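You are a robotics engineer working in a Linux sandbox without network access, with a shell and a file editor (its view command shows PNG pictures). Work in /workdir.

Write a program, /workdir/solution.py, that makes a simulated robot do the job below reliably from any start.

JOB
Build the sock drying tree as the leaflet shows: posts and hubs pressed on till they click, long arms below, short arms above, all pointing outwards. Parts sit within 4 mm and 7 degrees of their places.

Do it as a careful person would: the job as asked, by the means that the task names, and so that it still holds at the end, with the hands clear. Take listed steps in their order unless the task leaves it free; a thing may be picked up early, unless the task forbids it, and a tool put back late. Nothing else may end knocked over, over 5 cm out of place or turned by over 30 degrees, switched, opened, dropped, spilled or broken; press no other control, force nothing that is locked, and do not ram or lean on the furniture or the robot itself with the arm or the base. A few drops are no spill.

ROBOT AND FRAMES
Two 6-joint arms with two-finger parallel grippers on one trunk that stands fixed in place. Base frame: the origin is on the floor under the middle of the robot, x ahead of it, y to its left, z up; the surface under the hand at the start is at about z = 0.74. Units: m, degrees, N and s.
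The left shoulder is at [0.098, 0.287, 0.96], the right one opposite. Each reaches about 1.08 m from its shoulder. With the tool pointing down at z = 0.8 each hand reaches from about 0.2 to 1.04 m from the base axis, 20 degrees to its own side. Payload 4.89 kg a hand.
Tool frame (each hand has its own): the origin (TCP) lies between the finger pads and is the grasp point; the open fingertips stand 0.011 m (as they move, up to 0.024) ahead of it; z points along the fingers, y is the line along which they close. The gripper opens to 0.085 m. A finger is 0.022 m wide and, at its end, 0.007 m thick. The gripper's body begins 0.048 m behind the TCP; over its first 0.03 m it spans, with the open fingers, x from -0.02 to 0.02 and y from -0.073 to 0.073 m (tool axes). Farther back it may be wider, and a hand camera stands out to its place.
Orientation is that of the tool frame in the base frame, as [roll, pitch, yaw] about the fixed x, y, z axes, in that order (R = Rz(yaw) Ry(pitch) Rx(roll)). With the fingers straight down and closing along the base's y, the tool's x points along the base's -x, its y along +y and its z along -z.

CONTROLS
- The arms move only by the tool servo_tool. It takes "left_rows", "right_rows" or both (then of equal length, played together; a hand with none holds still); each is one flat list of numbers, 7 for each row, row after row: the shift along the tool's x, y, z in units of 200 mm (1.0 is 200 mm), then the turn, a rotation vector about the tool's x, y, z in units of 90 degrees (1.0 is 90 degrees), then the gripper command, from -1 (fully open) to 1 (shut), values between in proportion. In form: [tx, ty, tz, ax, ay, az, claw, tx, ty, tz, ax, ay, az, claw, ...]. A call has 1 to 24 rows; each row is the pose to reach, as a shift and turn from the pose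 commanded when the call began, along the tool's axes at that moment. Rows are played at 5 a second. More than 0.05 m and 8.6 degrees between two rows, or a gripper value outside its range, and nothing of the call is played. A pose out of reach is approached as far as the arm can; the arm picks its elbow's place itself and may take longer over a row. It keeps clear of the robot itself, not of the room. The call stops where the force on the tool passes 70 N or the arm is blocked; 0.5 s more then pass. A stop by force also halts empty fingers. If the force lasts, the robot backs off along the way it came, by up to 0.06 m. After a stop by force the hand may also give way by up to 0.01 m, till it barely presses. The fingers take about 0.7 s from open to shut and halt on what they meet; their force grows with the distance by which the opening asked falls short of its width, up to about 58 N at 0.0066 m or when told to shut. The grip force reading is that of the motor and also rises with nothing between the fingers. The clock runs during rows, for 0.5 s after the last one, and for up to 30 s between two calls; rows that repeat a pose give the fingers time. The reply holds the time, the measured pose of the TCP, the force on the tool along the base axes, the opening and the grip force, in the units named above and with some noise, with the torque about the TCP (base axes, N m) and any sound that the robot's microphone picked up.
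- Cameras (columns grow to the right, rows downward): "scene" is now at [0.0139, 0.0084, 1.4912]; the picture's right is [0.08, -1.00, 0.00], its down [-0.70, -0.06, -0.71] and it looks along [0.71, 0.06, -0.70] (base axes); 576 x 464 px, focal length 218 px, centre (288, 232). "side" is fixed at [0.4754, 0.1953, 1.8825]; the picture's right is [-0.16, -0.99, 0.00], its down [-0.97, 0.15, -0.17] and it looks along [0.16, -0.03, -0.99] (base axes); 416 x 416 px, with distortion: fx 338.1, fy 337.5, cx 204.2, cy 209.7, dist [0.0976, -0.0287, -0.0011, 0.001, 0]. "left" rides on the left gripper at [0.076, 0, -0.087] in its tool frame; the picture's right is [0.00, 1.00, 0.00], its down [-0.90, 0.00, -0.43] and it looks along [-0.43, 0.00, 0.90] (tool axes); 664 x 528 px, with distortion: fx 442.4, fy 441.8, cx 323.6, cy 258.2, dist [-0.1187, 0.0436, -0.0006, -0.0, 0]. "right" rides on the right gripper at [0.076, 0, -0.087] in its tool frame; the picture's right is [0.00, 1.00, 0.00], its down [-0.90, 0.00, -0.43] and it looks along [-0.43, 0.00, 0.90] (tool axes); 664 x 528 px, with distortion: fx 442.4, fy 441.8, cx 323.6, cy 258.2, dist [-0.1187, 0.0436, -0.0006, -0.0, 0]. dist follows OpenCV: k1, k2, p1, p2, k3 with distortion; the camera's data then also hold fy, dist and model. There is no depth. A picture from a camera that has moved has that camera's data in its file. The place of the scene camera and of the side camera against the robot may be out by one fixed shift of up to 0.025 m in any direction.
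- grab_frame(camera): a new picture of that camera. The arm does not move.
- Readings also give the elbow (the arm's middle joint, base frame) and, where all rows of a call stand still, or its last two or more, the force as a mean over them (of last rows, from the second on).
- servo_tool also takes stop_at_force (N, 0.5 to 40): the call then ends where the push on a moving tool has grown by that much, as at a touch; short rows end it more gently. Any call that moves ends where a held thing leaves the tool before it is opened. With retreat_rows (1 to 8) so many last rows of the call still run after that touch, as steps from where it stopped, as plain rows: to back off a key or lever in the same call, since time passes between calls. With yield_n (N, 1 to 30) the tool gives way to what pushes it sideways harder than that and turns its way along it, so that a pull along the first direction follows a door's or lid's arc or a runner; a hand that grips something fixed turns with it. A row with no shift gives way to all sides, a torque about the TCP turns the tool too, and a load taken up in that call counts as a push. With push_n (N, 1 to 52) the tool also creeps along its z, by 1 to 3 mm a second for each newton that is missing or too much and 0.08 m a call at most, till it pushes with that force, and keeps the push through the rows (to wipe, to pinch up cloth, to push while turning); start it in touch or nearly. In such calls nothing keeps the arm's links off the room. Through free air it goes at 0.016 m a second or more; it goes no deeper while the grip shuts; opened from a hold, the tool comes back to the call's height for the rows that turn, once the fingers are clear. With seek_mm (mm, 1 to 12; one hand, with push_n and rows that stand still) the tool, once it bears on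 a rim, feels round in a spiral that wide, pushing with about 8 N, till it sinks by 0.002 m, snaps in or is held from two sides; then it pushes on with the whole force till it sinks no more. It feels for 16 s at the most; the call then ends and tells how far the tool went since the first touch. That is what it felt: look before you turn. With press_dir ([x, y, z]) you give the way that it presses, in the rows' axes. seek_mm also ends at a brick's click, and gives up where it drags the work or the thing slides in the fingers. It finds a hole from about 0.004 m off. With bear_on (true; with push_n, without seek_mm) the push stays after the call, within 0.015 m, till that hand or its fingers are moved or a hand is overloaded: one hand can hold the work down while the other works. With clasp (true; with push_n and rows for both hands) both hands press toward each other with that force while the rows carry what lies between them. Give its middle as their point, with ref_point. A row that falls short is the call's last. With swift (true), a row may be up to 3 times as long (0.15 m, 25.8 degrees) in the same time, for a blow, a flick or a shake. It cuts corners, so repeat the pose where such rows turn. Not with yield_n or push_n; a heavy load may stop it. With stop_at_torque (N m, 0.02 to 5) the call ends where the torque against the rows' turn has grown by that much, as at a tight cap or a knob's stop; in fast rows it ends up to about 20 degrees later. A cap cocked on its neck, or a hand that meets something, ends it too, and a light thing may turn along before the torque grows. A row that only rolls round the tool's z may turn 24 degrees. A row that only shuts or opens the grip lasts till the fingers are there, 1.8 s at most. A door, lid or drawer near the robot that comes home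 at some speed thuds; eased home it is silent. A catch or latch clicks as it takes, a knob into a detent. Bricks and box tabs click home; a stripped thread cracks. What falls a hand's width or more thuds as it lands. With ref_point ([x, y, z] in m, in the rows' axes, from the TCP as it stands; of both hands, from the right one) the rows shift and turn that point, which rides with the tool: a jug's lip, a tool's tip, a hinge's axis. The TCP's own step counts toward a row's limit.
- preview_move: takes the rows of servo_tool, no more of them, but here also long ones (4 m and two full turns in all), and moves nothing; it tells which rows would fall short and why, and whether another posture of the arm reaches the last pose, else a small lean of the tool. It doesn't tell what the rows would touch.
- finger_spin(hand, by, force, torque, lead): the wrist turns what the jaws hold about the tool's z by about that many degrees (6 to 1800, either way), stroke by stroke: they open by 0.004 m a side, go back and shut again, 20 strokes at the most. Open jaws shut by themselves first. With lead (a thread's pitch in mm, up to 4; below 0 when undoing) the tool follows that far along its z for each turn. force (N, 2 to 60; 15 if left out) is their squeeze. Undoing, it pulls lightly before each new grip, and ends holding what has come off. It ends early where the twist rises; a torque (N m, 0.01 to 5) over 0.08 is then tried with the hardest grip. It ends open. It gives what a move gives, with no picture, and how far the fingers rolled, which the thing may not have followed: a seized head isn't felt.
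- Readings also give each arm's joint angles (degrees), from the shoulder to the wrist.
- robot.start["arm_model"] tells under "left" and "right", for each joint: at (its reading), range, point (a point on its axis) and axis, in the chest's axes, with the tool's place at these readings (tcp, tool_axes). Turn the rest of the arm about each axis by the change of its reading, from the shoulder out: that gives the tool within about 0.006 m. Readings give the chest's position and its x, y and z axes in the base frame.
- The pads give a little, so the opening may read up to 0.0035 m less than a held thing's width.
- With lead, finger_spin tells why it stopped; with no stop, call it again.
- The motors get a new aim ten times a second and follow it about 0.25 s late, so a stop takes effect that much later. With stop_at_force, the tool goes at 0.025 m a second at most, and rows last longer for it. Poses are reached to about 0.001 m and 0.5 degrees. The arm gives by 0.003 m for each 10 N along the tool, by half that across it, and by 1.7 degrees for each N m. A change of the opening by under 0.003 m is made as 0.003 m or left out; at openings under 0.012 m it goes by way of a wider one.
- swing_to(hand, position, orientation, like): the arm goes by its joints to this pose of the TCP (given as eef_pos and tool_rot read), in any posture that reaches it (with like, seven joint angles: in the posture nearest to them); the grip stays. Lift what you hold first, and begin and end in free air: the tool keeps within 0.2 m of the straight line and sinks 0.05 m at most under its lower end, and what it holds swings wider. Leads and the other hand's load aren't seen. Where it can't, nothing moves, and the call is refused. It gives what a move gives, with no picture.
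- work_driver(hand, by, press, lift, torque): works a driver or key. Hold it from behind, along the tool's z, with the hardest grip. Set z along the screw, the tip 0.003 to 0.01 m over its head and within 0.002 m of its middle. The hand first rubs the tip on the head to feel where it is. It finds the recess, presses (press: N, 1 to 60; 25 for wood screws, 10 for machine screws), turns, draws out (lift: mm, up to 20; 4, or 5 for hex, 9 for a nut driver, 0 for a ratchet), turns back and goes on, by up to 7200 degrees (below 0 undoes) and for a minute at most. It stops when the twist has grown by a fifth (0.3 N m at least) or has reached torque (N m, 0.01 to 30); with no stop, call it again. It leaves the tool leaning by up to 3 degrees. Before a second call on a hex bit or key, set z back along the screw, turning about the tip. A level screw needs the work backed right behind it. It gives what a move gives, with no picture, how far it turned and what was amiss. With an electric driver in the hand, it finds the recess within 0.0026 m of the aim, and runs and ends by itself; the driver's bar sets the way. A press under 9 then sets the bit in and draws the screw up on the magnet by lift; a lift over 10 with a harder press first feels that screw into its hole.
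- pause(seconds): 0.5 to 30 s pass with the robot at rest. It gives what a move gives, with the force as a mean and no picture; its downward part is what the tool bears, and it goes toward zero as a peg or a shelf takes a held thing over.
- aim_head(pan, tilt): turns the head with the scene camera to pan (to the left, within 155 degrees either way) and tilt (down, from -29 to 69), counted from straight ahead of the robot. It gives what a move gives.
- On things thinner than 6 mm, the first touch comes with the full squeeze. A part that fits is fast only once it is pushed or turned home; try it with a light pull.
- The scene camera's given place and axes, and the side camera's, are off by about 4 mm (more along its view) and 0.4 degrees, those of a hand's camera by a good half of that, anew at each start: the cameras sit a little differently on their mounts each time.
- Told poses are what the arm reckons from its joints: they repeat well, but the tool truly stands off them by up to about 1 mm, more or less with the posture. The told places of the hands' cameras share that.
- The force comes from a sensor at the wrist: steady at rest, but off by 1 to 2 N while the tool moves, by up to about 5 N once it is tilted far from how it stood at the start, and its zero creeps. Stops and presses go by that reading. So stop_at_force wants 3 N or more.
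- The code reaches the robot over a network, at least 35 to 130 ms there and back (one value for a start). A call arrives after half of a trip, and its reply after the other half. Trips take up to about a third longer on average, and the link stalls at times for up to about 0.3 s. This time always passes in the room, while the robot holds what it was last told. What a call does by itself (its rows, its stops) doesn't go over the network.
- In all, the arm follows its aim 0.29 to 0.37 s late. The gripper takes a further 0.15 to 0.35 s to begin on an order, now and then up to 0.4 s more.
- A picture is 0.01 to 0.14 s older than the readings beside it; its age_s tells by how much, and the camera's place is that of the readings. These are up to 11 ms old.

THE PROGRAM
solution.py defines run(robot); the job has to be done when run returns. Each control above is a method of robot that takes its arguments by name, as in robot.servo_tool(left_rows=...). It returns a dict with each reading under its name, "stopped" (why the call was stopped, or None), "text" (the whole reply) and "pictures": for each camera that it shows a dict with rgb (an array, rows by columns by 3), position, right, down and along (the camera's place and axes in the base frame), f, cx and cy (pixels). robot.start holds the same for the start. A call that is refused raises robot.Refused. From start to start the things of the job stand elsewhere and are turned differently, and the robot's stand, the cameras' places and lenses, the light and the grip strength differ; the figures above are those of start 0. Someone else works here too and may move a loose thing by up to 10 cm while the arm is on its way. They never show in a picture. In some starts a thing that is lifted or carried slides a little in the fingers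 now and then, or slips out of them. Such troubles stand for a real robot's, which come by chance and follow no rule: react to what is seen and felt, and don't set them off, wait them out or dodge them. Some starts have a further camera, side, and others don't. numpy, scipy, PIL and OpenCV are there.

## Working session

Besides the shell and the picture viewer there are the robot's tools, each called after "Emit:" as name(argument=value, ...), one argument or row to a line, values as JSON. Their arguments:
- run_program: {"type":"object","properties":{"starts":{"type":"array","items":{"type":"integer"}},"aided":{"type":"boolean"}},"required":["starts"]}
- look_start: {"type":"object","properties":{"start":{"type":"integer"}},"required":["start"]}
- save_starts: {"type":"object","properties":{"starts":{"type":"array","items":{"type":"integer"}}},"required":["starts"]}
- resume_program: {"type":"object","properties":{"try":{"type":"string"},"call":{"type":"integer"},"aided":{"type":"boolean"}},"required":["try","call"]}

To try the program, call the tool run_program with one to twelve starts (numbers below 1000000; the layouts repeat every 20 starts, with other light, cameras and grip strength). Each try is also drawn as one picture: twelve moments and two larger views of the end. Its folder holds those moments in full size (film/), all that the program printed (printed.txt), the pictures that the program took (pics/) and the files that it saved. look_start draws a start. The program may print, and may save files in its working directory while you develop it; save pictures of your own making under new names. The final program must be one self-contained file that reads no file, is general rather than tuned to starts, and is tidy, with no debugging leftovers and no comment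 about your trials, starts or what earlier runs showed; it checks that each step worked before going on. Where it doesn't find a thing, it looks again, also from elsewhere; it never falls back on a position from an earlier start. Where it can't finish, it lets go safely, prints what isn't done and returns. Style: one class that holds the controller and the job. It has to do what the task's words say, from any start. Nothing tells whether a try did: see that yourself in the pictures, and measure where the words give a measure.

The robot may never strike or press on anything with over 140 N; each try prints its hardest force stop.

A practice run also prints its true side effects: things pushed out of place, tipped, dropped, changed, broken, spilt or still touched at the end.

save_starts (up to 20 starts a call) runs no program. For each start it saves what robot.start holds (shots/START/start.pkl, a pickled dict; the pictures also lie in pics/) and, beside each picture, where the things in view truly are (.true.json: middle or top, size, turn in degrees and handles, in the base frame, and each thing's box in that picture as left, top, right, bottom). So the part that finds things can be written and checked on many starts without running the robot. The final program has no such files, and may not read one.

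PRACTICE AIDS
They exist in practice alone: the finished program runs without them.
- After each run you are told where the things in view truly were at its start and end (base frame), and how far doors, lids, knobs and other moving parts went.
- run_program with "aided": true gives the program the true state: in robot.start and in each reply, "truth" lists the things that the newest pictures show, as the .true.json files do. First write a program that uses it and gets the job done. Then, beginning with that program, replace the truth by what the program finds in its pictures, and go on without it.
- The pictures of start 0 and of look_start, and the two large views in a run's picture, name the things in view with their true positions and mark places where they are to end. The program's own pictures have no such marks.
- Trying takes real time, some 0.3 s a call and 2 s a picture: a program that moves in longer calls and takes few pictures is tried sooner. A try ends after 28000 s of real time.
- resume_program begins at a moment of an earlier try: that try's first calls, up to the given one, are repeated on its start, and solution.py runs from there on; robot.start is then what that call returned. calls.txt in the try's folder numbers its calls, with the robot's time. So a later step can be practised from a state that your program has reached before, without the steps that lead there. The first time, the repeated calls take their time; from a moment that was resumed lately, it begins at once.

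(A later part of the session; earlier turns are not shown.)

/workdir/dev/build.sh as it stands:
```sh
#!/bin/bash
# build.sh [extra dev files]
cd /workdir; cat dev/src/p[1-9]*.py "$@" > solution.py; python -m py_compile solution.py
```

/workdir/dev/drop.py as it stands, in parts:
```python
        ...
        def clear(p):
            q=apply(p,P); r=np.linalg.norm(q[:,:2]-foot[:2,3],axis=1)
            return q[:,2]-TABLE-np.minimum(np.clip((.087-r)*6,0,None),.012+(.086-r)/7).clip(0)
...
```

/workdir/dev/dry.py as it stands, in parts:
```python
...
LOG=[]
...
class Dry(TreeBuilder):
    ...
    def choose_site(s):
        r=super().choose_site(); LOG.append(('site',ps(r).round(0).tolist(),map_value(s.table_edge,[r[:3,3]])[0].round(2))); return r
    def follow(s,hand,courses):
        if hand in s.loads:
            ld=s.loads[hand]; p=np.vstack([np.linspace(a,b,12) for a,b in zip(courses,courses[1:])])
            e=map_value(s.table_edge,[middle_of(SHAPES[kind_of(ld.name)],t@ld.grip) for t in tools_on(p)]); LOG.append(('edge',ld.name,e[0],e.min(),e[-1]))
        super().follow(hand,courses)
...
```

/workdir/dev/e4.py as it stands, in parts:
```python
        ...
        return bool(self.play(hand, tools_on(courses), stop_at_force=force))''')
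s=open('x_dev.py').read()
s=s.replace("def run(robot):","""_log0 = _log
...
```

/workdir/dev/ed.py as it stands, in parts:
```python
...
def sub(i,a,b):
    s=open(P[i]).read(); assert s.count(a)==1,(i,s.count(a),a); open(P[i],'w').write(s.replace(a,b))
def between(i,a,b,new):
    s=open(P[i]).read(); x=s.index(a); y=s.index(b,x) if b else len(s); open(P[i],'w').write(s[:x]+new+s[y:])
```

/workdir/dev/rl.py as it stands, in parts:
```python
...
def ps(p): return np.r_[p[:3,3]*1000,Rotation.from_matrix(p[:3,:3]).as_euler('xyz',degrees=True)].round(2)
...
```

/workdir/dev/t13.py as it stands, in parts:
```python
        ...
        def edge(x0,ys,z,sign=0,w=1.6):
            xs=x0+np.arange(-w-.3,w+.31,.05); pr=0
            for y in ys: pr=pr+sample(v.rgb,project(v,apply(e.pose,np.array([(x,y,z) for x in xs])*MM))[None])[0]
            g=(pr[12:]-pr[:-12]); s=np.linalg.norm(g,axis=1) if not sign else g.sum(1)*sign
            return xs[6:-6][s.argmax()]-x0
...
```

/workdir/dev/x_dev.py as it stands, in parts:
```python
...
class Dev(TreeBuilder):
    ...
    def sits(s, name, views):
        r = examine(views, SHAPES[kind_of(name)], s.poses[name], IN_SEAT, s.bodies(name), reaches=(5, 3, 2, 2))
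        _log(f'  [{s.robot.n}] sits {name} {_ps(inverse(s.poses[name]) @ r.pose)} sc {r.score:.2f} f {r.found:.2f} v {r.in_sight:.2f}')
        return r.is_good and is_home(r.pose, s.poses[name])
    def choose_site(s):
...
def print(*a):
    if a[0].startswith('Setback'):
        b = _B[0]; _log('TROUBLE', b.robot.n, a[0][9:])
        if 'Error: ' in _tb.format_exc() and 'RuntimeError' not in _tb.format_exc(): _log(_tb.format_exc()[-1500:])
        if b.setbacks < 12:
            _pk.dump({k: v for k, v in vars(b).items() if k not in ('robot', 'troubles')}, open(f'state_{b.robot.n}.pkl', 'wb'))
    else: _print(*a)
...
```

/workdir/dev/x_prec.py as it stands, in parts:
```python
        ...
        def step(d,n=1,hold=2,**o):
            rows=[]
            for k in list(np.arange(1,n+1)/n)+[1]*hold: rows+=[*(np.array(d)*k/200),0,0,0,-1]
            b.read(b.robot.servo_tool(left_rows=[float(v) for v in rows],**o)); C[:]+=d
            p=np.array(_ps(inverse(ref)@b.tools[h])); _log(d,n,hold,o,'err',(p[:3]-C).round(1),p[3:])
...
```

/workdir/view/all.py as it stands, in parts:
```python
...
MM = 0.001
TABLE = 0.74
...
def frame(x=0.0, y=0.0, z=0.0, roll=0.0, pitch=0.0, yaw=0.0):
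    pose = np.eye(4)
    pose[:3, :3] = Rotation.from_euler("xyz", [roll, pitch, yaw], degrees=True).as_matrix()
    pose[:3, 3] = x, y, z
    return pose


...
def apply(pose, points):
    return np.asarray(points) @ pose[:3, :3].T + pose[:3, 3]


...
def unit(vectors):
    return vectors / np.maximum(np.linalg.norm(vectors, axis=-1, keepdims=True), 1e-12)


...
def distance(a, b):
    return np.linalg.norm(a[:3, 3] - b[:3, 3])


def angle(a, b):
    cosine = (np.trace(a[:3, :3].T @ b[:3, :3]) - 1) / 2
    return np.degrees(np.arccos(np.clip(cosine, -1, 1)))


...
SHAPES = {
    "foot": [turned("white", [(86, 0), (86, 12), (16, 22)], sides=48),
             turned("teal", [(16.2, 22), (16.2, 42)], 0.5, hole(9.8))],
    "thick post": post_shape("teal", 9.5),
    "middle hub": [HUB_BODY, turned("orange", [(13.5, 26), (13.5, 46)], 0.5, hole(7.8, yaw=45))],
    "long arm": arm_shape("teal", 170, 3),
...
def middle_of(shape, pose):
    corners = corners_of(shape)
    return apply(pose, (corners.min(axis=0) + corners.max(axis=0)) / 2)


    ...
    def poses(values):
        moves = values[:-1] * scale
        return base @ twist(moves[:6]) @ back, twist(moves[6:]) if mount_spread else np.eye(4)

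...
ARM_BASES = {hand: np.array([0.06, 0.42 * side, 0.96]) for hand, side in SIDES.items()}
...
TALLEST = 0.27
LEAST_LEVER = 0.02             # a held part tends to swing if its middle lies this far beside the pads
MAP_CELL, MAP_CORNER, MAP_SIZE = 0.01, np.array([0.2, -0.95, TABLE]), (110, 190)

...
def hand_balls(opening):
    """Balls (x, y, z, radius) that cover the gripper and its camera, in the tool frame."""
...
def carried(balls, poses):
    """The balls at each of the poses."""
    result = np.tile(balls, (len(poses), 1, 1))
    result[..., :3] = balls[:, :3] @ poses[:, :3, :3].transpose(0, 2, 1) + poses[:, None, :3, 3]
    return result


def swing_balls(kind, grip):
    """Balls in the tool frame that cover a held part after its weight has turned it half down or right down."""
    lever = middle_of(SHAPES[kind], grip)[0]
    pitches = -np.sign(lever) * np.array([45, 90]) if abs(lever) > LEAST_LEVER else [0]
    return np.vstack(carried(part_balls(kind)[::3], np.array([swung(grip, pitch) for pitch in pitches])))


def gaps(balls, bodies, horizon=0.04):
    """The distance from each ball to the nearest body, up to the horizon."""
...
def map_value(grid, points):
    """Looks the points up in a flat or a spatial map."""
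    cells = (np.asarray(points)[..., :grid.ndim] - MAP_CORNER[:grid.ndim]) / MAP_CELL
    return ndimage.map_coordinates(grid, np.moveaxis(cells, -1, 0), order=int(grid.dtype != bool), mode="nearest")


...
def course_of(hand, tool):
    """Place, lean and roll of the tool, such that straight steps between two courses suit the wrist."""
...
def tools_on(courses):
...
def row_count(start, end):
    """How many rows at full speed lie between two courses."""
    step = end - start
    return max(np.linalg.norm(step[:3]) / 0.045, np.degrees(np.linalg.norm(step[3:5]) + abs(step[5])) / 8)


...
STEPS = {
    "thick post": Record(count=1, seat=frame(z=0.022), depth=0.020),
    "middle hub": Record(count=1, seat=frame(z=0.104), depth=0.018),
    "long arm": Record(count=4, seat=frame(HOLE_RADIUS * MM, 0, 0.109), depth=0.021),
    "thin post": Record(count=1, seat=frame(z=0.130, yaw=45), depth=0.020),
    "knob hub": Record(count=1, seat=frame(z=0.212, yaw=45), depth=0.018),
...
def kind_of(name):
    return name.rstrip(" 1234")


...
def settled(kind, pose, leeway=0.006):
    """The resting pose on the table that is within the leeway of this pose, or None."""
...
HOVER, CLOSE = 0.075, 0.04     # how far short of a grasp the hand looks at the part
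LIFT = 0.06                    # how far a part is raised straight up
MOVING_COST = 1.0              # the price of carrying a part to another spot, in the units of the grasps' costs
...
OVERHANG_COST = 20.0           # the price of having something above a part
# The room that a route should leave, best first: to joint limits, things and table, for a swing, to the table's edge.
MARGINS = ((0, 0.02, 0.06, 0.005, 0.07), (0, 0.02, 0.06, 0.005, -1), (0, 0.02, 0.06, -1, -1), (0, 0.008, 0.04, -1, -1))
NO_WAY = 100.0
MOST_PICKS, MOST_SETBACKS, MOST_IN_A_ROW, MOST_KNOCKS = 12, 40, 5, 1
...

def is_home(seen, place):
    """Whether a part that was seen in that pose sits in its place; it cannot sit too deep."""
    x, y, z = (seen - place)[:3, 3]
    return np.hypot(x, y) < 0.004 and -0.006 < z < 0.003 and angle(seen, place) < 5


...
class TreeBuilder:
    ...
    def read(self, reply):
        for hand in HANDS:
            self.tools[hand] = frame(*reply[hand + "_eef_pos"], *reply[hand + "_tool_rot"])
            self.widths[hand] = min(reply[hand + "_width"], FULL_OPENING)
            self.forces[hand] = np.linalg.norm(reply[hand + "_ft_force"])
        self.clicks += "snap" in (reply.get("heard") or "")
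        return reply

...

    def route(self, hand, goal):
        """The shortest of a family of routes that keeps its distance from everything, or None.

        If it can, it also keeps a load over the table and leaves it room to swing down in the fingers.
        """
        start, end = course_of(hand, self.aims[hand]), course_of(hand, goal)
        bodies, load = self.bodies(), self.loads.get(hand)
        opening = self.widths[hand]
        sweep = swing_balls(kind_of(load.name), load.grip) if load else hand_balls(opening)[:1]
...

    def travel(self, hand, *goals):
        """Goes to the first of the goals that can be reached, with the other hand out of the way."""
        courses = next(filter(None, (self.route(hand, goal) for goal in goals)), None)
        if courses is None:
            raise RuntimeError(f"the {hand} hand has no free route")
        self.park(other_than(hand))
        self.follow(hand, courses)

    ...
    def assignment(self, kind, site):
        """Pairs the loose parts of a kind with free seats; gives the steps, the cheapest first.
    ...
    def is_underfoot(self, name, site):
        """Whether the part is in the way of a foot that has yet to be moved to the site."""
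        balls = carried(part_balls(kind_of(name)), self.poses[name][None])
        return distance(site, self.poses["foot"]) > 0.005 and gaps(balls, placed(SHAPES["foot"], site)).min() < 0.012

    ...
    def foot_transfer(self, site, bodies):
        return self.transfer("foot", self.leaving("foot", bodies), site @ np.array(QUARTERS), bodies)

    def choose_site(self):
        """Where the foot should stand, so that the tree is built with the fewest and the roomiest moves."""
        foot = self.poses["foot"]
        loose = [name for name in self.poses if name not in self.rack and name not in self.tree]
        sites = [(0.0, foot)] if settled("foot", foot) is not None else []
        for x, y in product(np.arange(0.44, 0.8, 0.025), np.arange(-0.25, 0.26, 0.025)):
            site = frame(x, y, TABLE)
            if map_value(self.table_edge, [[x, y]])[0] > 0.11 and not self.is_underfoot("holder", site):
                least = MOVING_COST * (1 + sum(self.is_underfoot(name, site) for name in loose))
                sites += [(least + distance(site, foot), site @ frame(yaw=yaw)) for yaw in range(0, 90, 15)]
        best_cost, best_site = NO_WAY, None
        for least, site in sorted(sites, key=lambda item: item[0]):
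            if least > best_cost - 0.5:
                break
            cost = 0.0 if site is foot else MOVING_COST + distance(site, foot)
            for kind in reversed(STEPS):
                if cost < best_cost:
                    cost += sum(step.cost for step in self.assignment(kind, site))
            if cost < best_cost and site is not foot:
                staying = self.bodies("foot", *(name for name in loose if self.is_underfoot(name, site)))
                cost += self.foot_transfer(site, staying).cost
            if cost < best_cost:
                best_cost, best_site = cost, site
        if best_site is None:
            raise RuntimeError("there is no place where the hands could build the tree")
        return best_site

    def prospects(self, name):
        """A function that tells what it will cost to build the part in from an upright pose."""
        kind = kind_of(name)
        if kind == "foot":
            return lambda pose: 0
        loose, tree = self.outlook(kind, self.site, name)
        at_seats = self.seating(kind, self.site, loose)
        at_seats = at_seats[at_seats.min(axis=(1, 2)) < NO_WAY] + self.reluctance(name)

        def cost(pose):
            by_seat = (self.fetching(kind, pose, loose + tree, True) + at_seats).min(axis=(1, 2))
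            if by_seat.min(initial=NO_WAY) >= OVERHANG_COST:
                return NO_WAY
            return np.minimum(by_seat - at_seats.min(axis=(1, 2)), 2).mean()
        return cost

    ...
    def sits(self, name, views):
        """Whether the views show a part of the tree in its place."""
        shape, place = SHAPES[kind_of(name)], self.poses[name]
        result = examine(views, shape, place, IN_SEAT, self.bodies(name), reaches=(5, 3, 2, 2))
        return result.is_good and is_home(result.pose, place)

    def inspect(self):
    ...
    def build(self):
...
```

```bash
cd /workdir/dev; cat dry.py; cat ed.py
```

```text
# kinematic dry run of planning and routes: dry.py seed layouts...
from rl import *
import rl
from collections import Counter
class Refused(Exception): pass
LOG=[]
def _l(*a): LOG.append(a)
rl._log=_l
rl.print=lambda m:LOG.append(('TROUBLE',0,m[9:-1]))
class Dry(TreeBuilder):
    def play(s,hand,poses,**o):
        s.aims[hand]=s.tools[hand]=poses[-1]; s.robot.n+=1; s.rows+=len(poses); s.forces[hand]=0
        if s.openings[hand]>0: s.widths[hand]=s.openings[hand]
        else: s.widths[hand]=GRASPS[kind_of(s.cur)].width
    def feel(s,hand,goal,force,step=0.005):
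        if hand in s.loads and force==4 and step!=.005: return True
        s.play(hand,[goal]); return False
    def look(s,hand): return None
    def past_load(s,h,v): return v
    def locate(s,*a): pass
    def weigh_up(s,*a): return True
    def calibrate(s,hand): s.calibrated[hand]=s.poses["foot"]
    def pick(s,hand,name,grasp):
        s.cur=name; s.trace+=hand[0] if name not in s.seen else hand[0].upper(); s.seen.add(name)
        if name!='foot' and name not in s.rack and s.rng and s.rng.random()<s.p_move and s.is_on_table(name):
            for _ in range(30):
                a=s.rng.uniform(0,6.28); r=s.rng.uniform(.03,.1); p=shifted(s.poses[name],r*np.cos(a),r*np.sin(a))@frame(yaw=s.rng.uniform(-30,30))
                balls=carried(part_balls(kind_of(name)),p[None])
                if gaps(balls,s.bodies(name)).min()>.012 and map_value(s.table_edge,balls).min()>.01:
                    s.poses[name]=p; s.p_move=0; s.trace+='~'; raise RuntimeError('moved')
        super().pick(hand,name,grasp)
    def drag_out(s,name):
        s.cur=name; s.trace+='D'; super().drag_out(name); k=kind_of(name); p=s.poses[name]; c=middle_of(SHAPES[k],p)
        if np.linalg.norm((c-s.poses['foot'][:3,3])[:2])>.11:
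            ax=p[:3,0] if abs(p[2,0])<.7 else None
            r=min(rests(k),key=lambda r:-r[2,:3]@p[2,:3]) ; s.poses[name]=frame(*c[:2],TABLE,yaw=yaw_of(p)+np.random.default_rng(s.robot.n).uniform(-15,15))@r
    def enter(s,hand,home,depth): s.play(hand,[home]); return home
    def press_on(s,*a): return True
    def search(s): s.astray.clear()
    def look_at(s,*a):
        super().look_at(*a); return s.tools
    def sits(s,*a): return True
    def choose_site(s):
        r=super().choose_site(); LOG.append(('site',ps(r).round(0).tolist(),map_value(s.table_edge,[r[:3,3]])[0].round(2))); return r
    def follow(s,hand,courses):
        if hand in s.loads:
            ld=s.loads[hand]; p=np.vstack([np.linspace(a,b,12) for a,b in zip(courses,courses[1:])])
            e=map_value(s.table_edge,[middle_of(SHAPES[kind_of(ld.name)],t@ld.grip) for t in tools_on(p)]); LOG.append(('edge',ld.name,e[0],e.min(),e[-1]))
        super().follow(hand,courses)
def make(k,seed):
    b=Dry.__new__(Dry); vars(b).update(pickle.load(open(f'states/{k}.pkl','rb')))
    b.robot=Record(n=0,Refused=Refused); b.rows=0; b.trace=''; b.seen=set(); b.rng=np.random.default_rng([k,seed]) if seed else None; b.p_move=.15
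    ref=TreeBuilder.__init__.__code__.co_names
    for a,v in dict(calibrated=set(HANDS),picks=Counter(),setbacks=0,failed=Counter(),forces={},drags=0,knocks=0).items():
        if not hasattr(b,a): setattr(b,a,v)
    b.troubles=(RuntimeError,); b.picks={name: np.zeros((2, len(GRASPS[kind].costs))) for kind in GRASPS for name in names_of(kind)}
    b.calibrated={}; b.map_table(); b.calibrated={h:b.poses["foot"] for h in HANDS}
    if seed:
        for g in ['holder']+[n for n in b.poses if n not in b.rack]:
            b.note(g,b.poses[g]@frame(*b.rng.normal(0,.0005,2),yaw=b.rng.normal(0,.2)))
    return b
if __name__=='__main__':
  for seed in eval(sys.argv[1]):
    for k in map(int,sys.argv[2:]):
        b=make(k,seed); t=time.time(); LOG.clear(); err=''
        try: b.build()
        except RuntimeError as e: err='FAILED '+str(e)
        tr=Counter(str(a[2]) for a in LOG if a[0]=='TROUBLE' and str(a[2])!='moved')
        print(k,seed,f'{time.time()-t:.0f}s',[a[1:] for a in LOG if a[0]=='site'][:1],b.trace,b.rows,err,dict(tr) or '',[(a[1][0]+a[1][-1],*np.round(a[2:],2).tolist()) for a in LOG if a[0]=='edge' and a[3]<min(.06,a[2]-.015,a[4]-.015)],flush=True)
P={i:'/workdir/dev/src/'+n for i,n in enumerate(('p1_shapes.py','p2_vision.py','p3_space.py','p4_job.py','p5_robot.py','p6_plan.py','p7_steps.py','p8_job.py'),1)}
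def sub(i,a,b):
    s=open(P[i]).read(); assert s.count(a)==1,(i,s.count(a),a); open(P[i],'w').write(s.replace(a,b))
def between(i,a,b,new):
    s=open(P[i]).read(); x=s.index(a); y=s.index(b,x) if b else len(s); open(P[i],'w').write(s[:x]+new+s[y:])
```

```bash
cd /workdir/dev; python - <<'EOF'
s=open('dry.py').read()
s=s.replace("""        super().follow(hand,courses)
def make""","""            for a,b in zip(courses,courses[1:]):
                q=np.linspace(a,b,8); m=np.array([middle_of(SHAPES[kind_of(ld.name)],t@ld.grip) for t in tools_on(q)])
                P=.4*np.exp(-map_value(s.table_edge,m)/(.45*np.maximum(m[:,2]-TABLE,.02))); LOG.append(('risk',1.5*row_count(a,b)/5,P.mean()))
        super().follow(hand,courses)
    def line_up(s,hand,seat):
        r=super().line_up(hand,seat); ld=s.loads[hand]; m=middle_of(SHAPES[kind_of(ld.name)],s.tools[hand]@ld.grip)
        LOG.append(('seat',.4*np.exp(-map_value(s.table_edge,[m])[0]/(.45*(m[2]-TABLE))))); return r
def make""")
s=s.replace("""[(a[1][0]+a[1][-1],*np.round(a[2:],2).tolist()) for a in LOG if a[0]=='edge' and a[3]<min(.06,a[2]-.015,a[4]-.015)]""",
"""'carry %.0f s exposure %.2f seat %.3f'%(sum(a[1] for a in LOG if a[0]=='risk'),sum(a[1]*a[2] for a in LOG if a[0]=='risk'),np.mean([a[1] for a in LOG if a[0]=='seat']))""")
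open('dry.py','w').write(s)
EOF
(python dry.py "[0]" 0 1 2 3 4 5 6 7 8 9 > ../view/d1.txt 2>&1 &) ; python dry.py "[0]" 10 11 12 13 14 15 16 17 18 19 > ../view/d2.txt 2>&1; sleep 20; cat ../view/d1.txt ../view/d2.txt | sed 's/np.float64//g' | tee ../view/dry_base.txt
```

```text
0 0 26s [([640.0, 100.0, 740.0, 0.0, 0.0, 45.0], (0.14))] llllLlllLlrrrrr 1357   carry 76 s exposure 4.85 seat 0.097
1 0 31s [([615.0, 100.0, 740.0, 0.0, 0.0, 45.0], (0.22))] lllllrlllrrrrR 1465   carry 92 s exposure 7.66 seat 0.052
2 0 4s [([715.0, -75.0, 740.0, 0.0, 0.0, 30.0], (0.15))] lllrllllrrrrr 1342   carry 80 s exposure 6.93 seat 0.083
3 0 15s [([657.0, 114.0, 740.0, -0.0, -0.0, 28.0], (0.19))] lllllLlLlrlrll 1335   carry 70 s exposure 4.42 seat 0.058
4 0 23s [([715.0, 150.0, 740.0, 0.0, 0.0, 15.0], (0.13))] llllllrlllrlLl 1302   carry 70 s exposure 4.84 seat 0.112
5 0 26s [([640.0, 25.0, 740.0, 0.0, 0.0, 30.0], (0.14))] lrllllllllrRrRr 1375   carry 65 s exposure 4.65 seat 0.098
6 0 21s [([615.0, -150.0, 740.0, 0.0, 0.0, 45.0], (0.12))] lrrlrrLlllrRrrr 1426   carry 79 s exposure 7.43 seat 0.128
7 0 19s [([590.0, 125.0, 740.0, 0.0, 0.0, 60.0], (0.19))] lllllrllrrrrr 1282   carry 69 s exposure 4.52 seat 0.064
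8 0 9s [([640.0, -0.0, 740.0, 0.0, 0.0, 30.0], (0.14))] llrlllllrrrrr 1416   carry 81 s exposure 6.39 seat 0.098
9 0 15s [([665.0, -100.0, 740.0, 0.0, 0.0, 45.0], (0.14))] llrllrrlrrrrr 1423   carry 82 s exposure 6.17 seat 0.092
10 0 12s [([540.0, -25.0, 740.0, 0.0, 0.0, 45.0], (0.13))] rllllllrlrrrRl 1334   carry 81 s exposure 9.16 seat 0.115
11 0 8s [([715.0, -0.0, 740.0, 0.0, 0.0, 0.0], (0.17))] rllllllllrrRlr 1363   carry 85 s exposure 7.01 seat 0.069
12 0 31s [([665.0, 25.0, 740.0, 0.0, 0.0, 45.0], (0.17))] rrlllRlllllRrrRr 1504   carry 80 s exposure 5.64 seat 0.075
13 0 36s [([690.0, 100.0, 740.0, 0.0, 0.0, 60.0], (0.19))] lllllrLlrllrrLrL 1712   carry 105 s exposure 8.42 seat 0.061
14 0 10s [([740.0, 50.0, 740.0, 0.0, 0.0, 75.0], (0.17))] rllrlllRlrllll 1542   carry 93 s exposure 6.45 seat 0.071
15 0 28s [([640.0, 125.0, 740.0, 0.0, 0.0, 60.0], (0.14))] lllllLllLllrrrLr 1524   carry 93 s exposure 8.19 seat 0.098
16 0 27s [([590.0, 175.0, 740.0, 0.0, 0.0, 15.0], (0.14))] llllrLlLllrrlrr 1465   carry 78 s exposure 5.88 seat 0.098
17 0 11s [([715.0, 50.0, 740.0, 0.0, 0.0, 30.0], (0.25))] lllllllllrlrrL 1276   carry 70 s exposure 3.54 seat 0.039
18 0 6s [([715.0, -25.0, 740.0, 0.0, 0.0, 15.0], (0.12))] llrlllllrllrr 1392   carry 86 s exposure 7.38 seat 0.117
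19 0 16s [([740.0, -75.0, 740.0, 0.0, 0.0, 45.0], (0.17))] lllllllrlrRrrr 1444   carry 81 s exposure 6.29 seat 0.072
```

```bash
cd /workdir/dev; python - <<'EOF'
from ed import *
between(6,'''    def choose_site(self):''','''    def prospects(self, name):''','''    def choose_site(self):
        """Where the foot should stand, so that the tree is built well inside the table with few and roomy moves."""
        foot = self.poses["foot"]
        loose = [name for name in self.poses if name not in self.rack and name not in self.tree]

        def outlay(site):
            moving = 0 if site is foot else MOVING_COST + distance(site, foot)
            return moving + FALL_COST * self.fall_risk(apply(site, [[0, 0, TALLEST]]))[0]

        sites = [(outlay(foot), foot)] if settled("foot", foot) is not None else []
        for x, y in product(np.arange(0.44, 0.8, 0.025), np.arange(-0.25, 0.26, 0.025)):
            site = frame(x, y, TABLE)
            if map_value(self.table_edge, [[x, y]])[0] > 0.11 and not self.is_underfoot("holder", site):
                least = outlay(site) + MOVING_COST * sum(self.is_underfoot(name, site) for name in loose)
                sites += [(least, site @ frame(yaw=yaw)) for yaw in range(0, 90, 15)]
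        best_cost, best_site = NO_WAY, None
        for least, site in sorted(sites, key=lambda item: item[0]):
            if least > best_cost - 0.5:
                break
            cost = outlay(site)
            for kind in reversed(STEPS):
                if cost < best_cost:
                    cost += sum(step.cost for step in self.assignment(kind, site))
            if cost < best_cost and site is not foot:
                staying = self.bodies("foot", *(name for name in loose if self.is_underfoot(name, site)))
                cost += self.foot_transfer(site, staying).cost
            if cost < best_cost:
                best_cost, best_site = cost, site
        if best_site is None:
            raise RuntimeError("there is no place where the hands could build the tree")
        return best_site

''')
sub(4,'''# The room that a route should leave, best first: to joint limits, things and table, for a swing, to the table's edge.
MARGINS = ((0, 0.02, 0.06, 0.005, 0.07), (0, 0.02, 0.06, 0.005, -1), (0, 0.02, 0.06, -1, -1), (0, 0.008, 0.04, -1, -1))
''','''FALL_COST = 20.0               # the price of building the tree at the table's very edge
# The room that a route should leave, best first: to joint limits, to things, to the table and for a swing.
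MARGINS = ((0, 0.02, 0.06, 0.005), (0, 0.02, 0.06, -1), (0, 0.008, 0.04, -1))
''')
between(5,'''    def route(self, hand, goal):''','''    def travel(self, hand, *goals):''','''    def fall_risk(self, points):
        """From 0 to 1, how readily a part that is dropped at each point would bounce off the table."""
        return np.exp(-map_value(self.table_edge, points) / np.maximum(BOUNCE * (points[..., 2] - TABLE), MM))

    def route(self, hand, goal):
        """The shortest of a family of routes that keeps its distance from everything, or None.

        If it can, it also keeps a load low and well over the table, and leaves it room to swing down in the fingers.
        """
        start, end = course_of(hand, self.aims[hand]), course_of(hand, goal)
        bodies, load = self.bodies(), self.loads.get(hand)
        opening = self.widths[hand]
        sweep = swing_balls(kind_of(load.name), load.grip) if load else hand_balls(opening)[:1]

        def room_on(courses):
            tools = tools_on(courses)
            to_swing = gaps(carried(sweep, tools), bodies).min(axis=1)
            return np.column_stack([self.room(hand, tools, opening, bodies, load), to_swing])

        def path_of(courses):
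            return np.vstack([np.linspace(a, b, 2 + int(4 * row_count(a, b))) for a, b in zip(courses, courses[1:])])

        def effort(courses):
            rows = sum(row_count(a, b) for a, b in zip(courses, courses[1:]))
            return rows * (0.05 + self.fall_risk(path_of(courses)[:, :3]).mean()) if load else rows

        def is_free(courses, wanted):
            path = path_of(courses)
            for course, room in zip((start, end), at_ends):
                away = np.linalg.norm((path - course) * [1, 1, 0, 0.1, 0.1, 0.1], axis=1, keepdims=True)
                wanted = np.minimum(wanted, room - 0.002 + 0.15 * away)
            return all((room_on(path[k::4]) >= wanted[k::4]).all() for k in range(min(4, len(path))))

        at_ends = room_on(np.array([start, end]))
        if at_ends[1, :3].min() < -0.002:
            return None
        routes = sorted(high_routes(hand, start, end) + (low_routes(start, end) if load else []), key=effort)
        return next((courses for wanted in MARGINS for courses in routes if is_free(courses, wanted)), None)

''')
s=open(P[3]).read()
s+='''

def high_routes(hand, start, end):
    """Routes between two courses: straight, or up, across and down, drawn in towards the shoulder if need be."""
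    def raised(course, height, pull):
        return np.array([*course[:2] + pull * unit(ARM_BASES[hand][:2] - course[:2]), height, *course[3:]])

    routes = [[start, end]]
    for height, pull_out, pull_in in product(max(start[2], end[2]) + 0.035 * np.arange(9), *[(0, 0.08, 0.2)] * 2):
        first, last = raised(start, height, pull_out), raised(end, height, pull_in)
        routes += [[start, first, last, end], [start, first, np.append(first[:3], last[3:]), last, end],
                   [start, first, np.append(last[:3], first[3:]), last, end]]
    return routes


def low_routes(start, end):
    """Routes between two courses that stay low as far as a place near the end, and only rise there."""
    routes = []
    for low, high, reach, yaw in product((0, 0.05, 0.1), (0, 0.05, 0.1), (0.12, 0.2, 0.28), range(0, 360, 30)):
        first, last = start + [0, 0, low, 0, 0, 0], end + [0, 0, high, 0, 0, 0]
        x, y, _ = apply(frame(*end[:3], yaw=yaw), [reach, 0, 0])
        if first[2] < last[2]:
            routes.append([start, first, *(np.array([x, y, z, *end[3:]]) for z in (first[2], last[2])), last, end])
    return routes
'''
s=s.replace('''MAP_CELL, MAP_CORNER''','''BOUNCE = 0.45                  # how far a dropped part gets, as a share of the height of its fall
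MAP_CELL, MAP_CORNER''',1)
open(P[3],'w').write(s)
EOF
cat > dryall.sh <<'EOF'
#!/bin/bash
cd /workdir/dev; python dry.py "$1" 0 1 2 3 4 5 6 7 8 9 > ../view/d1.txt 2>&1 &
sleep 1; python dry.py "$1" 10 11 12 13 14 15 16 17 18 19 > ../view/d2.txt 2>&1; wait; cat ../view/d1.txt ../view/d2.txt | sed 's/np.float64//g'
EOF
chmod +x dryall.sh; ./dryall.sh "[0]"
```

```text
0 0 28s [([740.0, -0.0, 740.0, 0.0, 0.0, 0.0], (0.24))] rrrllRlllllrlRLrR 1623   carry 84 s exposure 3.26 seat 0.042
1 0 27s [([640.0, 100.0, 740.0, 0.0, 0.0, 60.0], (0.24))] lllllrlllrRrrr 1442   carry 91 s exposure 5.62 seat 0.047
2 0 13s [([615.0, -50.0, 740.0, 0.0, 0.0, 0.0], (0.25))] llllLllLllrrrlr 1514   carry 95 s exposure 3.15 seat 0.040
3 0 19s [([640.0, 125.0, 740.0, 0.0, 0.0, 45.0], (0.21))] llllllLllrrlll 1348   carry 84 s exposure 3.91 seat 0.051
4 0 28s [([640.0, 125.0, 740.0, 0.0, 0.0, 75.0], (0.2))] llllllrlllrllL 1420   carry 89 s exposure 3.64 seat 0.053
5 0 70s [([740.0, 50.0, 740.0, 0.0, 0.0, 45.0], (0.24))] llrlllllllLlrLRrL 1758  {'the left hand has no free route': 1} carry 124 s exposure 4.87 seat 0.042
6 0 28s [([740.0, -75.0, 740.0, 0.0, 0.0, 15.0], (0.24))] lllrlrLlRrlrrrRr 1611   carry 95 s exposure 4.81 seat 0.041
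7 0 18s [([615.0, 125.0, 740.0, 0.0, 0.0, 75.0], (0.22))] llllllrlrrrlr 1471   carry 99 s exposure 5.15 seat 0.058
8 0 18s [([740.0, -50.0, 740.0, 0.0, 0.0, 60.0], (0.24))] lllrrrlllrrrLr 1453   carry 79 s exposure 3.21 seat 0.047
9 0 14s [([590.0, -225.0, 740.0, 0.0, 0.0, 0.0], (0.23))] rrllrrllrlrRrrR 1587   carry 94 s exposure 3.59 seat 0.049
10 0 16s [([515.0, -75.0, 740.0, 0.0, 0.0, 0.0], (0.17))] rlllllllrlrrrRR 1443   carry 92 s exposure 7.54 seat 0.093
11 0 24s [([715.0, -0.0, 740.0, 0.0, 0.0, 0.0], (0.17))] rllllllllrrRlr 1416   carry 95 s exposure 3.94 seat 0.069
12 0 32s [([740.0, 50.0, 740.0, 0.0, 0.0, 0.0], (0.24))] rrlrllRlllllRrLrL 1638   carry 85 s exposure 5.76 seat 0.048
13 0 33s [([740.0, 50.0, 740.0, 0.0, 0.0, 0.0], (0.23))] lllllrLllllrrLrL 1546   carry 80 s exposure 5.10 seat 0.050
14 0 22s [([665.0, 75.0, 740.0, 0.0, 0.0, 0.0], (0.24))] llllrllLllrllLr 1435   carry 88 s exposure 5.17 seat 0.042
15 0 23s [([740.0, -75.0, 740.0, 0.0, 0.0, 30.0], (0.22))] lrrllLlrlllrrRRl 1618   carry 101 s exposure 4.12 seat 0.052
16 0 23s [([690.0, 50.0, 740.0, 0.0, 0.0, 45.0], (0.24))] lllrLllllrrrrr 1485   carry 86 s exposure 5.22 seat 0.042
17 0 10s [([715.0, 50.0, 740.0, 0.0, 0.0, 30.0], (0.25))] lllllllllrlrrL 1321   carry 78 s exposure 2.71 seat 0.039
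18 0 19s [([590.0, -0.0, 740.0, 0.0, 0.0, 0.0], (0.24))] llllrlLlllrlRrr 1485   carry 88 s exposure 4.61 seat 0.046
19 0 13s [([690.0, -75.0, 740.0, 0.0, 0.0, 30.0], (0.22))] lllllllllrRrrr 1357   carry 87 s exposure 3.76 seat 0.053
```

```bash
cd /workdir/dev; cat > t48.py <<'EOF'
from dry import *
class D2(Dry):
    def follow(s,hand,courses):
        n=len(LOG); super().follow(hand,courses)
        if hand in s.loads and len(courses)>2 or hand in s.loads and row_count(*courses[:2])>4:
            R=[a for a in LOG[n:] if a[0]=='risk']
            print(f'{s.loads[hand].name:12s}',hand[0],f'exp {sum(a[1]*a[2] for a in R):.2f} t {sum(a[1] for a in R):.1f}',' '.join('(%.0f %.0f %.0f %.0f)'%(*c[:3]*100,np.degrees(c[5])) for c in courses))
for k in map(int,sys.argv[1:]):
    b=make(k,0); b.__class__=D2; LOG.clear(); b.build(); print(k,[a for a in LOG if a[0] in('site','TROUBLE')])
EOF
python t48.py 1 10 5 | sed 's/np.float64//g'
```

```text
short arm 3  l exp 0.01 t 0.9 (64 -4 84 43) (64 -4 87 43) (66 -5 87 45) (72 -10 84 45)
foot         l exp 0.01 t 2.8 (61 14 85 -2) (61 14 89 -2) (64 10 89 60) (64 10 85 60)
thick post   l exp 0.04 t 7.4 (82 33 89 -103) (62 35 89 -103) (66 13 89 60) (66 13 89 60)
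middle hub   l exp 0.07 t 3.3 (49 -8 83 95) (49 -8 83 95) (66 1 83 60) (66 1 96 60) (66 13 96 60) (66 13 91 60)
long arm 2   l exp 0.37 t 7.4 (55 49 84 8) (55 49 94 8) (78 -7 94 -120) (78 -7 97 -120) (60 3 97 -120) (60 3 92 -120)
long arm 3   r exp 0.08 t 1.4 (59 27 84 166) (59 27 92 166) (57 14 92 150) (57 14 92 150)
long arm 1   l exp 0.05 t 3.7 (51 34 84 -0) (51 34 88 -0) (62 27 88 60) (62 27 92 60) (68 17 92 60) (68 17 92 60)
long arm 4   l exp 0.41 t 4.8 (55 38 84 -4) (55 38 106 -4) (71 6 106 -30) (71 6 92 -30)
thin post    l exp 0.57 t 6.4 (80 26 89 -13) (80 26 100 -13) (60 9 100 -165) (60 9 100 -165)
knob hub     r exp 0.26 t 6.0 (89 -31 83 46) (89 -31 83 46) (63 -14 83 105) (63 -14 107 105) (63 14 107 105) (63 14 102 105)
short arm 3  r exp 0.23 t 6.6 (72 -10 84 45) (72 -10 88 45) (66 -9 88 -75) (66 -9 103 -75) (66 3 103 -75) (66 3 103 -75)
short arm 1  r exp 1.29 t 12.4 (75 -19 84 -154) (56 -25 110 -154) (62 17 110 105) (62 17 103 105)
short arm 2  r exp 1.35 t 15.0 (64 -32 84 -158) (64 -32 107 -158) (57 8 107 195) (57 8 103 195)
short arm 4  r exp 0.84 t 7.1 (52 -22 84 134) (52 -22 88 134) (81 -5 88 15) (81 -5 103 15) (71 12 103 15) (71 12 103 15)
1 [('site', [640.0, 100.0, 740.0, 0.0, 0.0, 60.0], (0.24))]
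short arm 3  r exp 0.14 t 1.5 (46 -48 84 -16) (46 -48 87 -16) (56 -54 87 -45) (56 -54 84 -45)
short arm 4  l exp 0.16 t 2.7 (36 -10 84 90) (36 -10 87 90) (52 -8 87 90) (52 -8 87 90) (66 -23 84 90)
foot         l exp 0.06 t 3.4 (49 6 85 78) (49 6 89 78) (52 -8 89 0) (52 -8 85 0)
thick post   l exp 0.06 t 3.8 (69 36 89 -73) (61 36 89 -73) (50 -2 89 0) (56 -8 89 0)
middle hub   l exp 0.09 t 2.0 (53 -21 83 103) (49 -15 94 103) (52 -4 94 90) (52 -4 91 90)
long arm 1   l exp 0.82 t 6.2 (64 20 84 7) (56 23 106 7) (52 -15 106 -90) (52 -15 92 -90)
long arm 2   l exp 0.21 t 4.2 (51 47 84 8) (51 47 96 8) (52 0 96 90) (52 0 92 90)
long arm 3   l exp 0.62 t 4.4 (49 36 84 -9) (49 36 88 -9) (59 20 88 0) (59 20 97 0) (59 -8 97 0) (59 -8 92 0)
long arm 4   r exp 1.13 t 8.4 (37 26 84 -8) (37 26 88 -8) (44 4 88 180) (44 4 92 180) (44 -8 92 180) (44 -8 92 180)
thin post    l exp 0.26 t 7.0 (70 29 89 -73) (70 29 89 -73) (54 23 89 45) (54 23 100 45) (54 -5 100 45) (54 -5 100 45)
knob hub     r exp 0.39 t 4.9 (64 -47 83 17) (64 -47 93 17) (54 -33 93 45) (54 -33 107 45) (54 -5 107 45) (54 -5 102 45)
short arm 1  r exp 0.56 t 5.4 (43 -41 84 3) (43 -41 88 3) (57 -30 88 45) (57 -30 108 45) (57 -2 108 45) (57 -2 103 45)
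short arm 2  r exp 1.48 t 13.4 (47 -34 84 136) (47 -34 94 136) (46 -41 94 -135) (46 -41 103 -135) (46 -13 103 -135) (46 -13 103 -135)
short arm 3  r exp 0.96 t 11.3 (52 -50 84 -45) (52 -50 94 -45) (60 -26 94 135) (60 -26 113 135) (46 -2 113 135) (46 -2 103 135)
short arm 4  r exp 0.53 t 7.7 (66 -23 84 90) (66 -23 88 90) (57 -33 88 -45) (57 -33 103 -45) (57 -13 103 -45) (57 -13 103 -45)
10 [('site', [515.0, -75.0, 740.0, 0.0, 0.0, 0.0], (0.17))]
short arm 3  l exp 0.09 t 11.4 (70 -9 84 -176) (70 -9 87 -176) (70 -9 87 90) (66 -23 87 90) (66 -23 84 90)
short arm 1  l exp 0.26 t 11.9 (61 8 84 96) (61 8 88 96) (88 40 88 -135) (88 40 94 -135) (64 26 94 -135) (64 26 84 -135)
short arm 4  r exp 0.02 t 2.0 (85 -10 84 -14) (77 -13 87 -14) (84 -18 87 -45) (84 -18 84 -45)
foot         l exp 0.01 t 1.8 (75 6 85 10) (75 6 89 10) (74 5 89 45) (74 5 85 45)
thick post   l exp 0.03 t 5.3 (92 35 89 -83) (84 35 89 -83) (77 8 89 45) (77 8 89 45)
middle hub   l exp 0.06 t 3.8 (59 -24 83 -0) (59 -24 83 -0) (77 -4 83 45) (77 -4 96 45) (77 8 96 45) (77 8 91 45)
long arm 1   l exp 0.48 t 14.0 (72 42 84 166) (72 42 94 166) (81 -0 94 -135) (81 -0 102 -135) (69 -0 102 -135) (69 -0 92 -135)
long arm 4   l exp 0.05 t 2.5 (71 23 84 -5) (71 23 92 -5) (79 10 92 45) (79 10 92 45)
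long arm 2   l exp 0.12 t 3.5 (64 34 84 5) (64 34 96 5) (79 -0 96 -45) (79 -0 92 -45)
long arm 3   l exp 0.36 t 4.9 (92 12 84 -75) (84 15 108 -75) (74 34 108 -90) (82 33 84 -90)
long arm 3   l exp 0.19 t 9.2 (82 33 84 -90) (74 34 92 -90) (69 10 92 135) (69 10 92 135)
thin post    l exp 0.12 t 8.0 (93 28 89 -83) (93 28 89 -83) (74 21 89 90) (74 21 100 90) (74 9 100 90) (74 9 100 90)
knob hub     r exp 0.40 t 5.4 (82 -44 83 17) (82 -44 105 17) (68 4 105 90) (74 9 102 90)
short arm 1  l exp 1.28 t 9.8 (64 26 84 -135) (56 28 103 -135) (74 13 103 90) (74 13 103 90)
short arm 4  r exp 0.10 t 3.8 (84 -18 84 -45) (84 -18 88 -45) (74 -15 88 -90) (74 -15 103 -90) (74 -3 103 -90) (74 -3 103 -90)
short arm 2  r exp 0.59 t 13.7 (77 -23 84 -115) (77 -23 94 -115) (66 -15 94 180) (66 -15 103 180) (66 5 103 180) (66 5 103 180)
short arm 3  l exp 0.67 t 5.9 (66 -23 84 90) (61 -17 110 90) (74 9 110 0) (82 5 103 0)
5 [('site', [740.0, 50.0, 740.0, 0.0, 0.0, 45.0], (0.24)), ('TROUBLE', 0, 'the left hand has no free route')]
```

```bash
cd /workdir/dev; python - <<'EOF'
from ed import *
between(3,'def high_routes(hand, start, end):','','''def crossings(first, last):
    """The ways between two courses: turning on the way, beforehand or afterwards."""
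    return [[first, last], [first, np.append(first[:3], last[3:]), last], [first, np.append(last[:3], first[3:]), last]]


def high_routes(hand, start, end):
    """Routes between two courses: straight, or up, across and down, drawn in towards the shoulder if need be."""
    def raised(course, height, pull):
        return np.array([*course[:2] + pull * unit(ARM_BASES[hand][:2] - course[:2]), height, *course[3:]])

    routes = [[start, end]]
    for height, pull_out, pull_in in product(max(start[2], end[2]) + 0.035 * np.arange(9), *[(0, 0.08, 0.2)] * 2):
        ways = crossings(raised(start, height, pull_out), raised(end, height, pull_in))
        routes += [[start, *way, end] for way in ways]
    return routes


def low_routes(start, end):
    """Routes between two courses that stay low as far as a place near the end, and only rise there."""
    routes = []
    for low, high, reach, yaw in product((0, 0.05, 0.1), (0, 0.05, 0.1), (0.12, 0.2, 0.28), range(0, 360, 30)):
        first, last = start + [0, 0, low, 0, 0, 0], end + [0, 0, high, 0, 0, 0]
        x, y, _ = apply(frame(*end[:3], yaw=yaw), [reach, 0, 0])
        below, above = (np.array([x, y, course[2], *end[3:]]) for course in (first, last))
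        routes += [[start, *way, above, last, end] for way in crossings(first, below) if first[2] < last[2]]
    return routes
''')
EOF
cat > t49.py <<'EOF'
from dry import *
import traceback
class D2(Dry):
    def travel(s,hand,*goals):
        try: super().travel(hand,*goals)
        except RuntimeError:
            print('NO ROUTE',hand,s.loads.get(hand) and s.loads[hand].name,ps(s.aims[hand]).round(0),[ps(g).round(0) for g in goals][:2],[f.name for f in traceback.extract_stack()[-4:]])
            print('  rooms',s.room(hand,np.array([s.aims[hand],*goals][:3]),s.widths[hand],s.bodies(),s.loads.get(hand)).round(3).tolist()); raise
for k in map(int,sys.argv[2:]):
    b=make(k,int(sys.argv[1])); b.__class__=D2; LOG.clear(); b.build(); print(k,b.trace,[a for a in LOG if a[0] in('site','TROUBLE')])
EOF
(python t49.py 0 5 > ../view/t49.txt &) ; timeout 570 ./dryall.sh "[0]"; cat ../view/t49.txt
```

```text
0 0 62s [([740.0, -0.0, 740.0, 0.0, 0.0, 0.0], (0.24))] rrrllRlllllrlRLrR 1631   carry 85 s exposure 3.23 seat 0.042
1 0 82s [([640.0, 100.0, 740.0, 0.0, 0.0, 60.0], (0.24))] lllllrlllrRrrr 1459   carry 94 s exposure 5.22 seat 0.047
2 0 36s [([615.0, -50.0, 740.0, 0.0, 0.0, 0.0], (0.25))] llllLllLllrrrlr 1528   carry 97 s exposure 3.03 seat 0.040
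3 0 44s [([640.0, 125.0, 740.0, 0.0, 0.0, 45.0], (0.21))] llllllLllrrlll 1373   carry 89 s exposure 3.60 seat 0.051
4 0 40s [([640.0, 125.0, 740.0, 0.0, 0.0, 75.0], (0.2))] llllllrlllrllL 1439   carry 92 s exposure 3.47 seat 0.053
5 0 127s [([740.0, 50.0, 740.0, 0.0, 0.0, 45.0], (0.24))] llrlllllllLlrLRrL 1773  {'the left hand has no free route': 1} carry 127 s exposure 4.73 seat 0.042
6 0 45s [([740.0, -75.0, 740.0, 0.0, 0.0, 15.0], (0.24))] lllrlrLlRrlrrrRr 1620   carry 97 s exposure 4.68 seat 0.041
7 0 28s [([615.0, 125.0, 740.0, 0.0, 0.0, 75.0], (0.22))] llllllrlrrrlr 1486   carry 102 s exposure 4.89 seat 0.058
8 0 31s [([740.0, -50.0, 740.0, 0.0, 0.0, 60.0], (0.24))] lllrrrlllrrrLr 1456   carry 80 s exposure 3.21 seat 0.047
9 0 22s [([590.0, -225.0, 740.0, 0.0, 0.0, 0.0], (0.23))] rrllrrllrlrRrrR 1598   carry 96 s exposure 3.54 seat 0.049
10 0 29s [([515.0, -75.0, 740.0, 0.0, 0.0, 0.0], (0.17))] rlllllllrlrrrRR 1462   carry 96 s exposure 6.29 seat 0.093
11 0 46s [([715.0, -0.0, 740.0, 0.0, 0.0, 0.0], (0.17))] rllllllllrrRlr 1444   carry 101 s exposure 3.69 seat 0.069
12 0 82s [([740.0, 50.0, 740.0, 0.0, 0.0, 0.0], (0.24))] rrlrllRlllllRrLrL 1640   carry 85 s exposure 5.76 seat 0.048
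13 0 76s [([740.0, 50.0, 740.0, 0.0, 0.0, 0.0], (0.23))] lllllrLllllrrLrL 1554   carry 81 s exposure 5.06 seat 0.050
14 0 44s [([665.0, 75.0, 740.0, 0.0, 0.0, 0.0], (0.24))] llllrllLllrllLr 1451   carry 90 s exposure 4.46 seat 0.042
15 0 33s [([740.0, -75.0, 740.0, 0.0, 0.0, 30.0], (0.22))] lrrllLlrlllrrRRl 1626   carry 102 s exposure 4.08 seat 0.052
16 0 35s [([690.0, 50.0, 740.0, 0.0, 0.0, 45.0], (0.24))] lllrLllllrrrrr 1504   carry 90 s exposure 4.88 seat 0.042
17 0 21s [([715.0, 50.0, 740.0, 0.0, 0.0, 30.0], (0.25))] lllllllllrlrrL 1325   carry 79 s exposure 2.76 seat 0.039
18 0 29s [([590.0, -0.0, 740.0, 0.0, 0.0, 0.0], (0.24))] llllrlLlllrlRrr 1490   carry 89 s exposure 4.59 seat 0.046
19 0 21s [([690.0, -75.0, 740.0, 0.0, 0.0, 30.0], (0.22))] lllllllllrRrrr 1396   carry 94 s exposure 3.72 seat 0.053
NO ROUTE left long arm 3 [917. 123. 835. 180.   0. 105.] [array([687., 103., 923., 180.,   0., -45.]), array([702.,  88., 923., 180.,   0., -45.])] ['insert', 'line_up', 'line_up', 'travel']
  rooms [[0.002, 0.027, 0.058], [0.037, 0.02, 0.146], [0.035, 0.002, 0.146]]
5 llrlllllllLlrLRrL [('site', [740.0, 50.0, 740.0, 0.0, 0.0, 45.0], np.float64(0.24)), ('TROUBLE', 0, 'the left hand has no free route')]
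```

```bash
cd /workdir/dev; python - <<'EOF'
from ed import *
between(3,'def crossings(first, last):','','''def high_routes(hand, start, end):
    """Routes between two courses: straight, or up, across and down, drawn in towards the shoulder if need be."""
    def raised(course, height, pull):
        return np.array([*course[:2] + pull * unit(ARM_BASES[hand][:2] - course[:2]), height, *course[3:]])

    routes = [[start, end]]
    for height, pull_out, pull_in in product(max(start[2], end[2]) + 0.035 * np.arange(9), *[(0, 0.08, 0.2)] * 2):
        first, last = raised(start, height, pull_out), raised(end, height, pull_in)
        routes += [[start, first, last, end], [start, first, np.append(first[:3], last[3:]), last, end],
                   [start, first, np.append(last[:3], first[3:]), last, end]]
    return routes


def low_routes(start, end):
    """Routes between two courses that stay low as far as a place near the end, and only rise there."""
    routes = []
    for low, high, reach, yaw in product((0, 0.05, 0.1), (0, 0.05, 0.1), (0.12, 0.2, 0.28), range(0, 360, 30)):
        first, last = start + [0, 0, low, 0, 0, 0], end + [0, 0, high, 0, 0, 0]
        x, y, _ = apply(frame(*end[:3], yaw=yaw), [reach, 0, 0])
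        if first[2] < last[2]:
            routes.append([start, first, *(np.array([x, y, z, *end[3:]]) for z in (first[2], last[2])), last, end])
    return routes
''')
sub(4,'''def is_home(seen, place):
    """Whether a part that was seen in that pose sits in its place; it cannot sit too deep."""
    x, y, z = (seen - place)[:3, 3]
    return np.hypot(x, y) < 0.004 and -0.006 < z < 0.003 and angle(seen, place) < 5
''','''def is_home(seen, place, blur=0.0):
    """Whether a part that was seen in that pose, give or take the blur, sits in its place; it cannot sit too deep."""
    x, y, z = (seen - place)[:3, 3]
    return np.hypot(x, y) < 0.004 + blur / 2 and -0.006 - blur < z < 0.003 + blur and angle(seen, place) < 5
''')
sub(8,'''        return result.is_good and is_home(result.pose, place)
''','''        return result.is_good and is_home(result.pose, place, FAR_BLUR)
''')
sub(4,'''LIFT = 0.06 ''','''FAR_BLUR = 0.004               # how far a height may be misjudged from well above the tree
LIFT = 0.06 ''')
s=open('wrap.py').read().replace("is_home(r.pose, s.poses[name])","is_home(r.pose, s.poses[name], FAR_BLUR)"); open('wrap.py','w').write(s)
s=open('x_dev.py').read().replace("is_home(r.pose, s.poses[name])","is_home(r.pose, s.poses[name], FAR_BLUR)"); open('x_dev.py','w').write(s)
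EOF
grep -n "FAR_BLUR" wrap.py x_dev.py src/*; cd ..; dev/build.sh dev/wrap.py dev/x_dev.py; awk 'length>120' dev/src/*.py; cd dev; python dry.py "[0]" 2 3
```

```text
x_dev.py:34:        return r.is_good and is_home(r.pose, s.poses[name], FAR_BLUR)
src/p4_job.py:139:FAR_BLUR = 0.004               # how far a height may be misjudged from well above the tree
src/p8_job.py:65:        return result.is_good and is_home(result.pose, place, FAR_BLUR)
2 0 12s [([615.0, -50.0, 740.0, 0.0, 0.0, 0.0], np.float64(0.25))] llllLllLllrrrlr 1514   carry 95 s exposure 3.15 seat 0.040
3 0 17s [([640.0, 125.0, 740.0, 0.0, 0.0, 45.0], np.float64(0.21))] llllllLllrrlll 1348   carry 84 s exposure 3.91 seat 0.051
```

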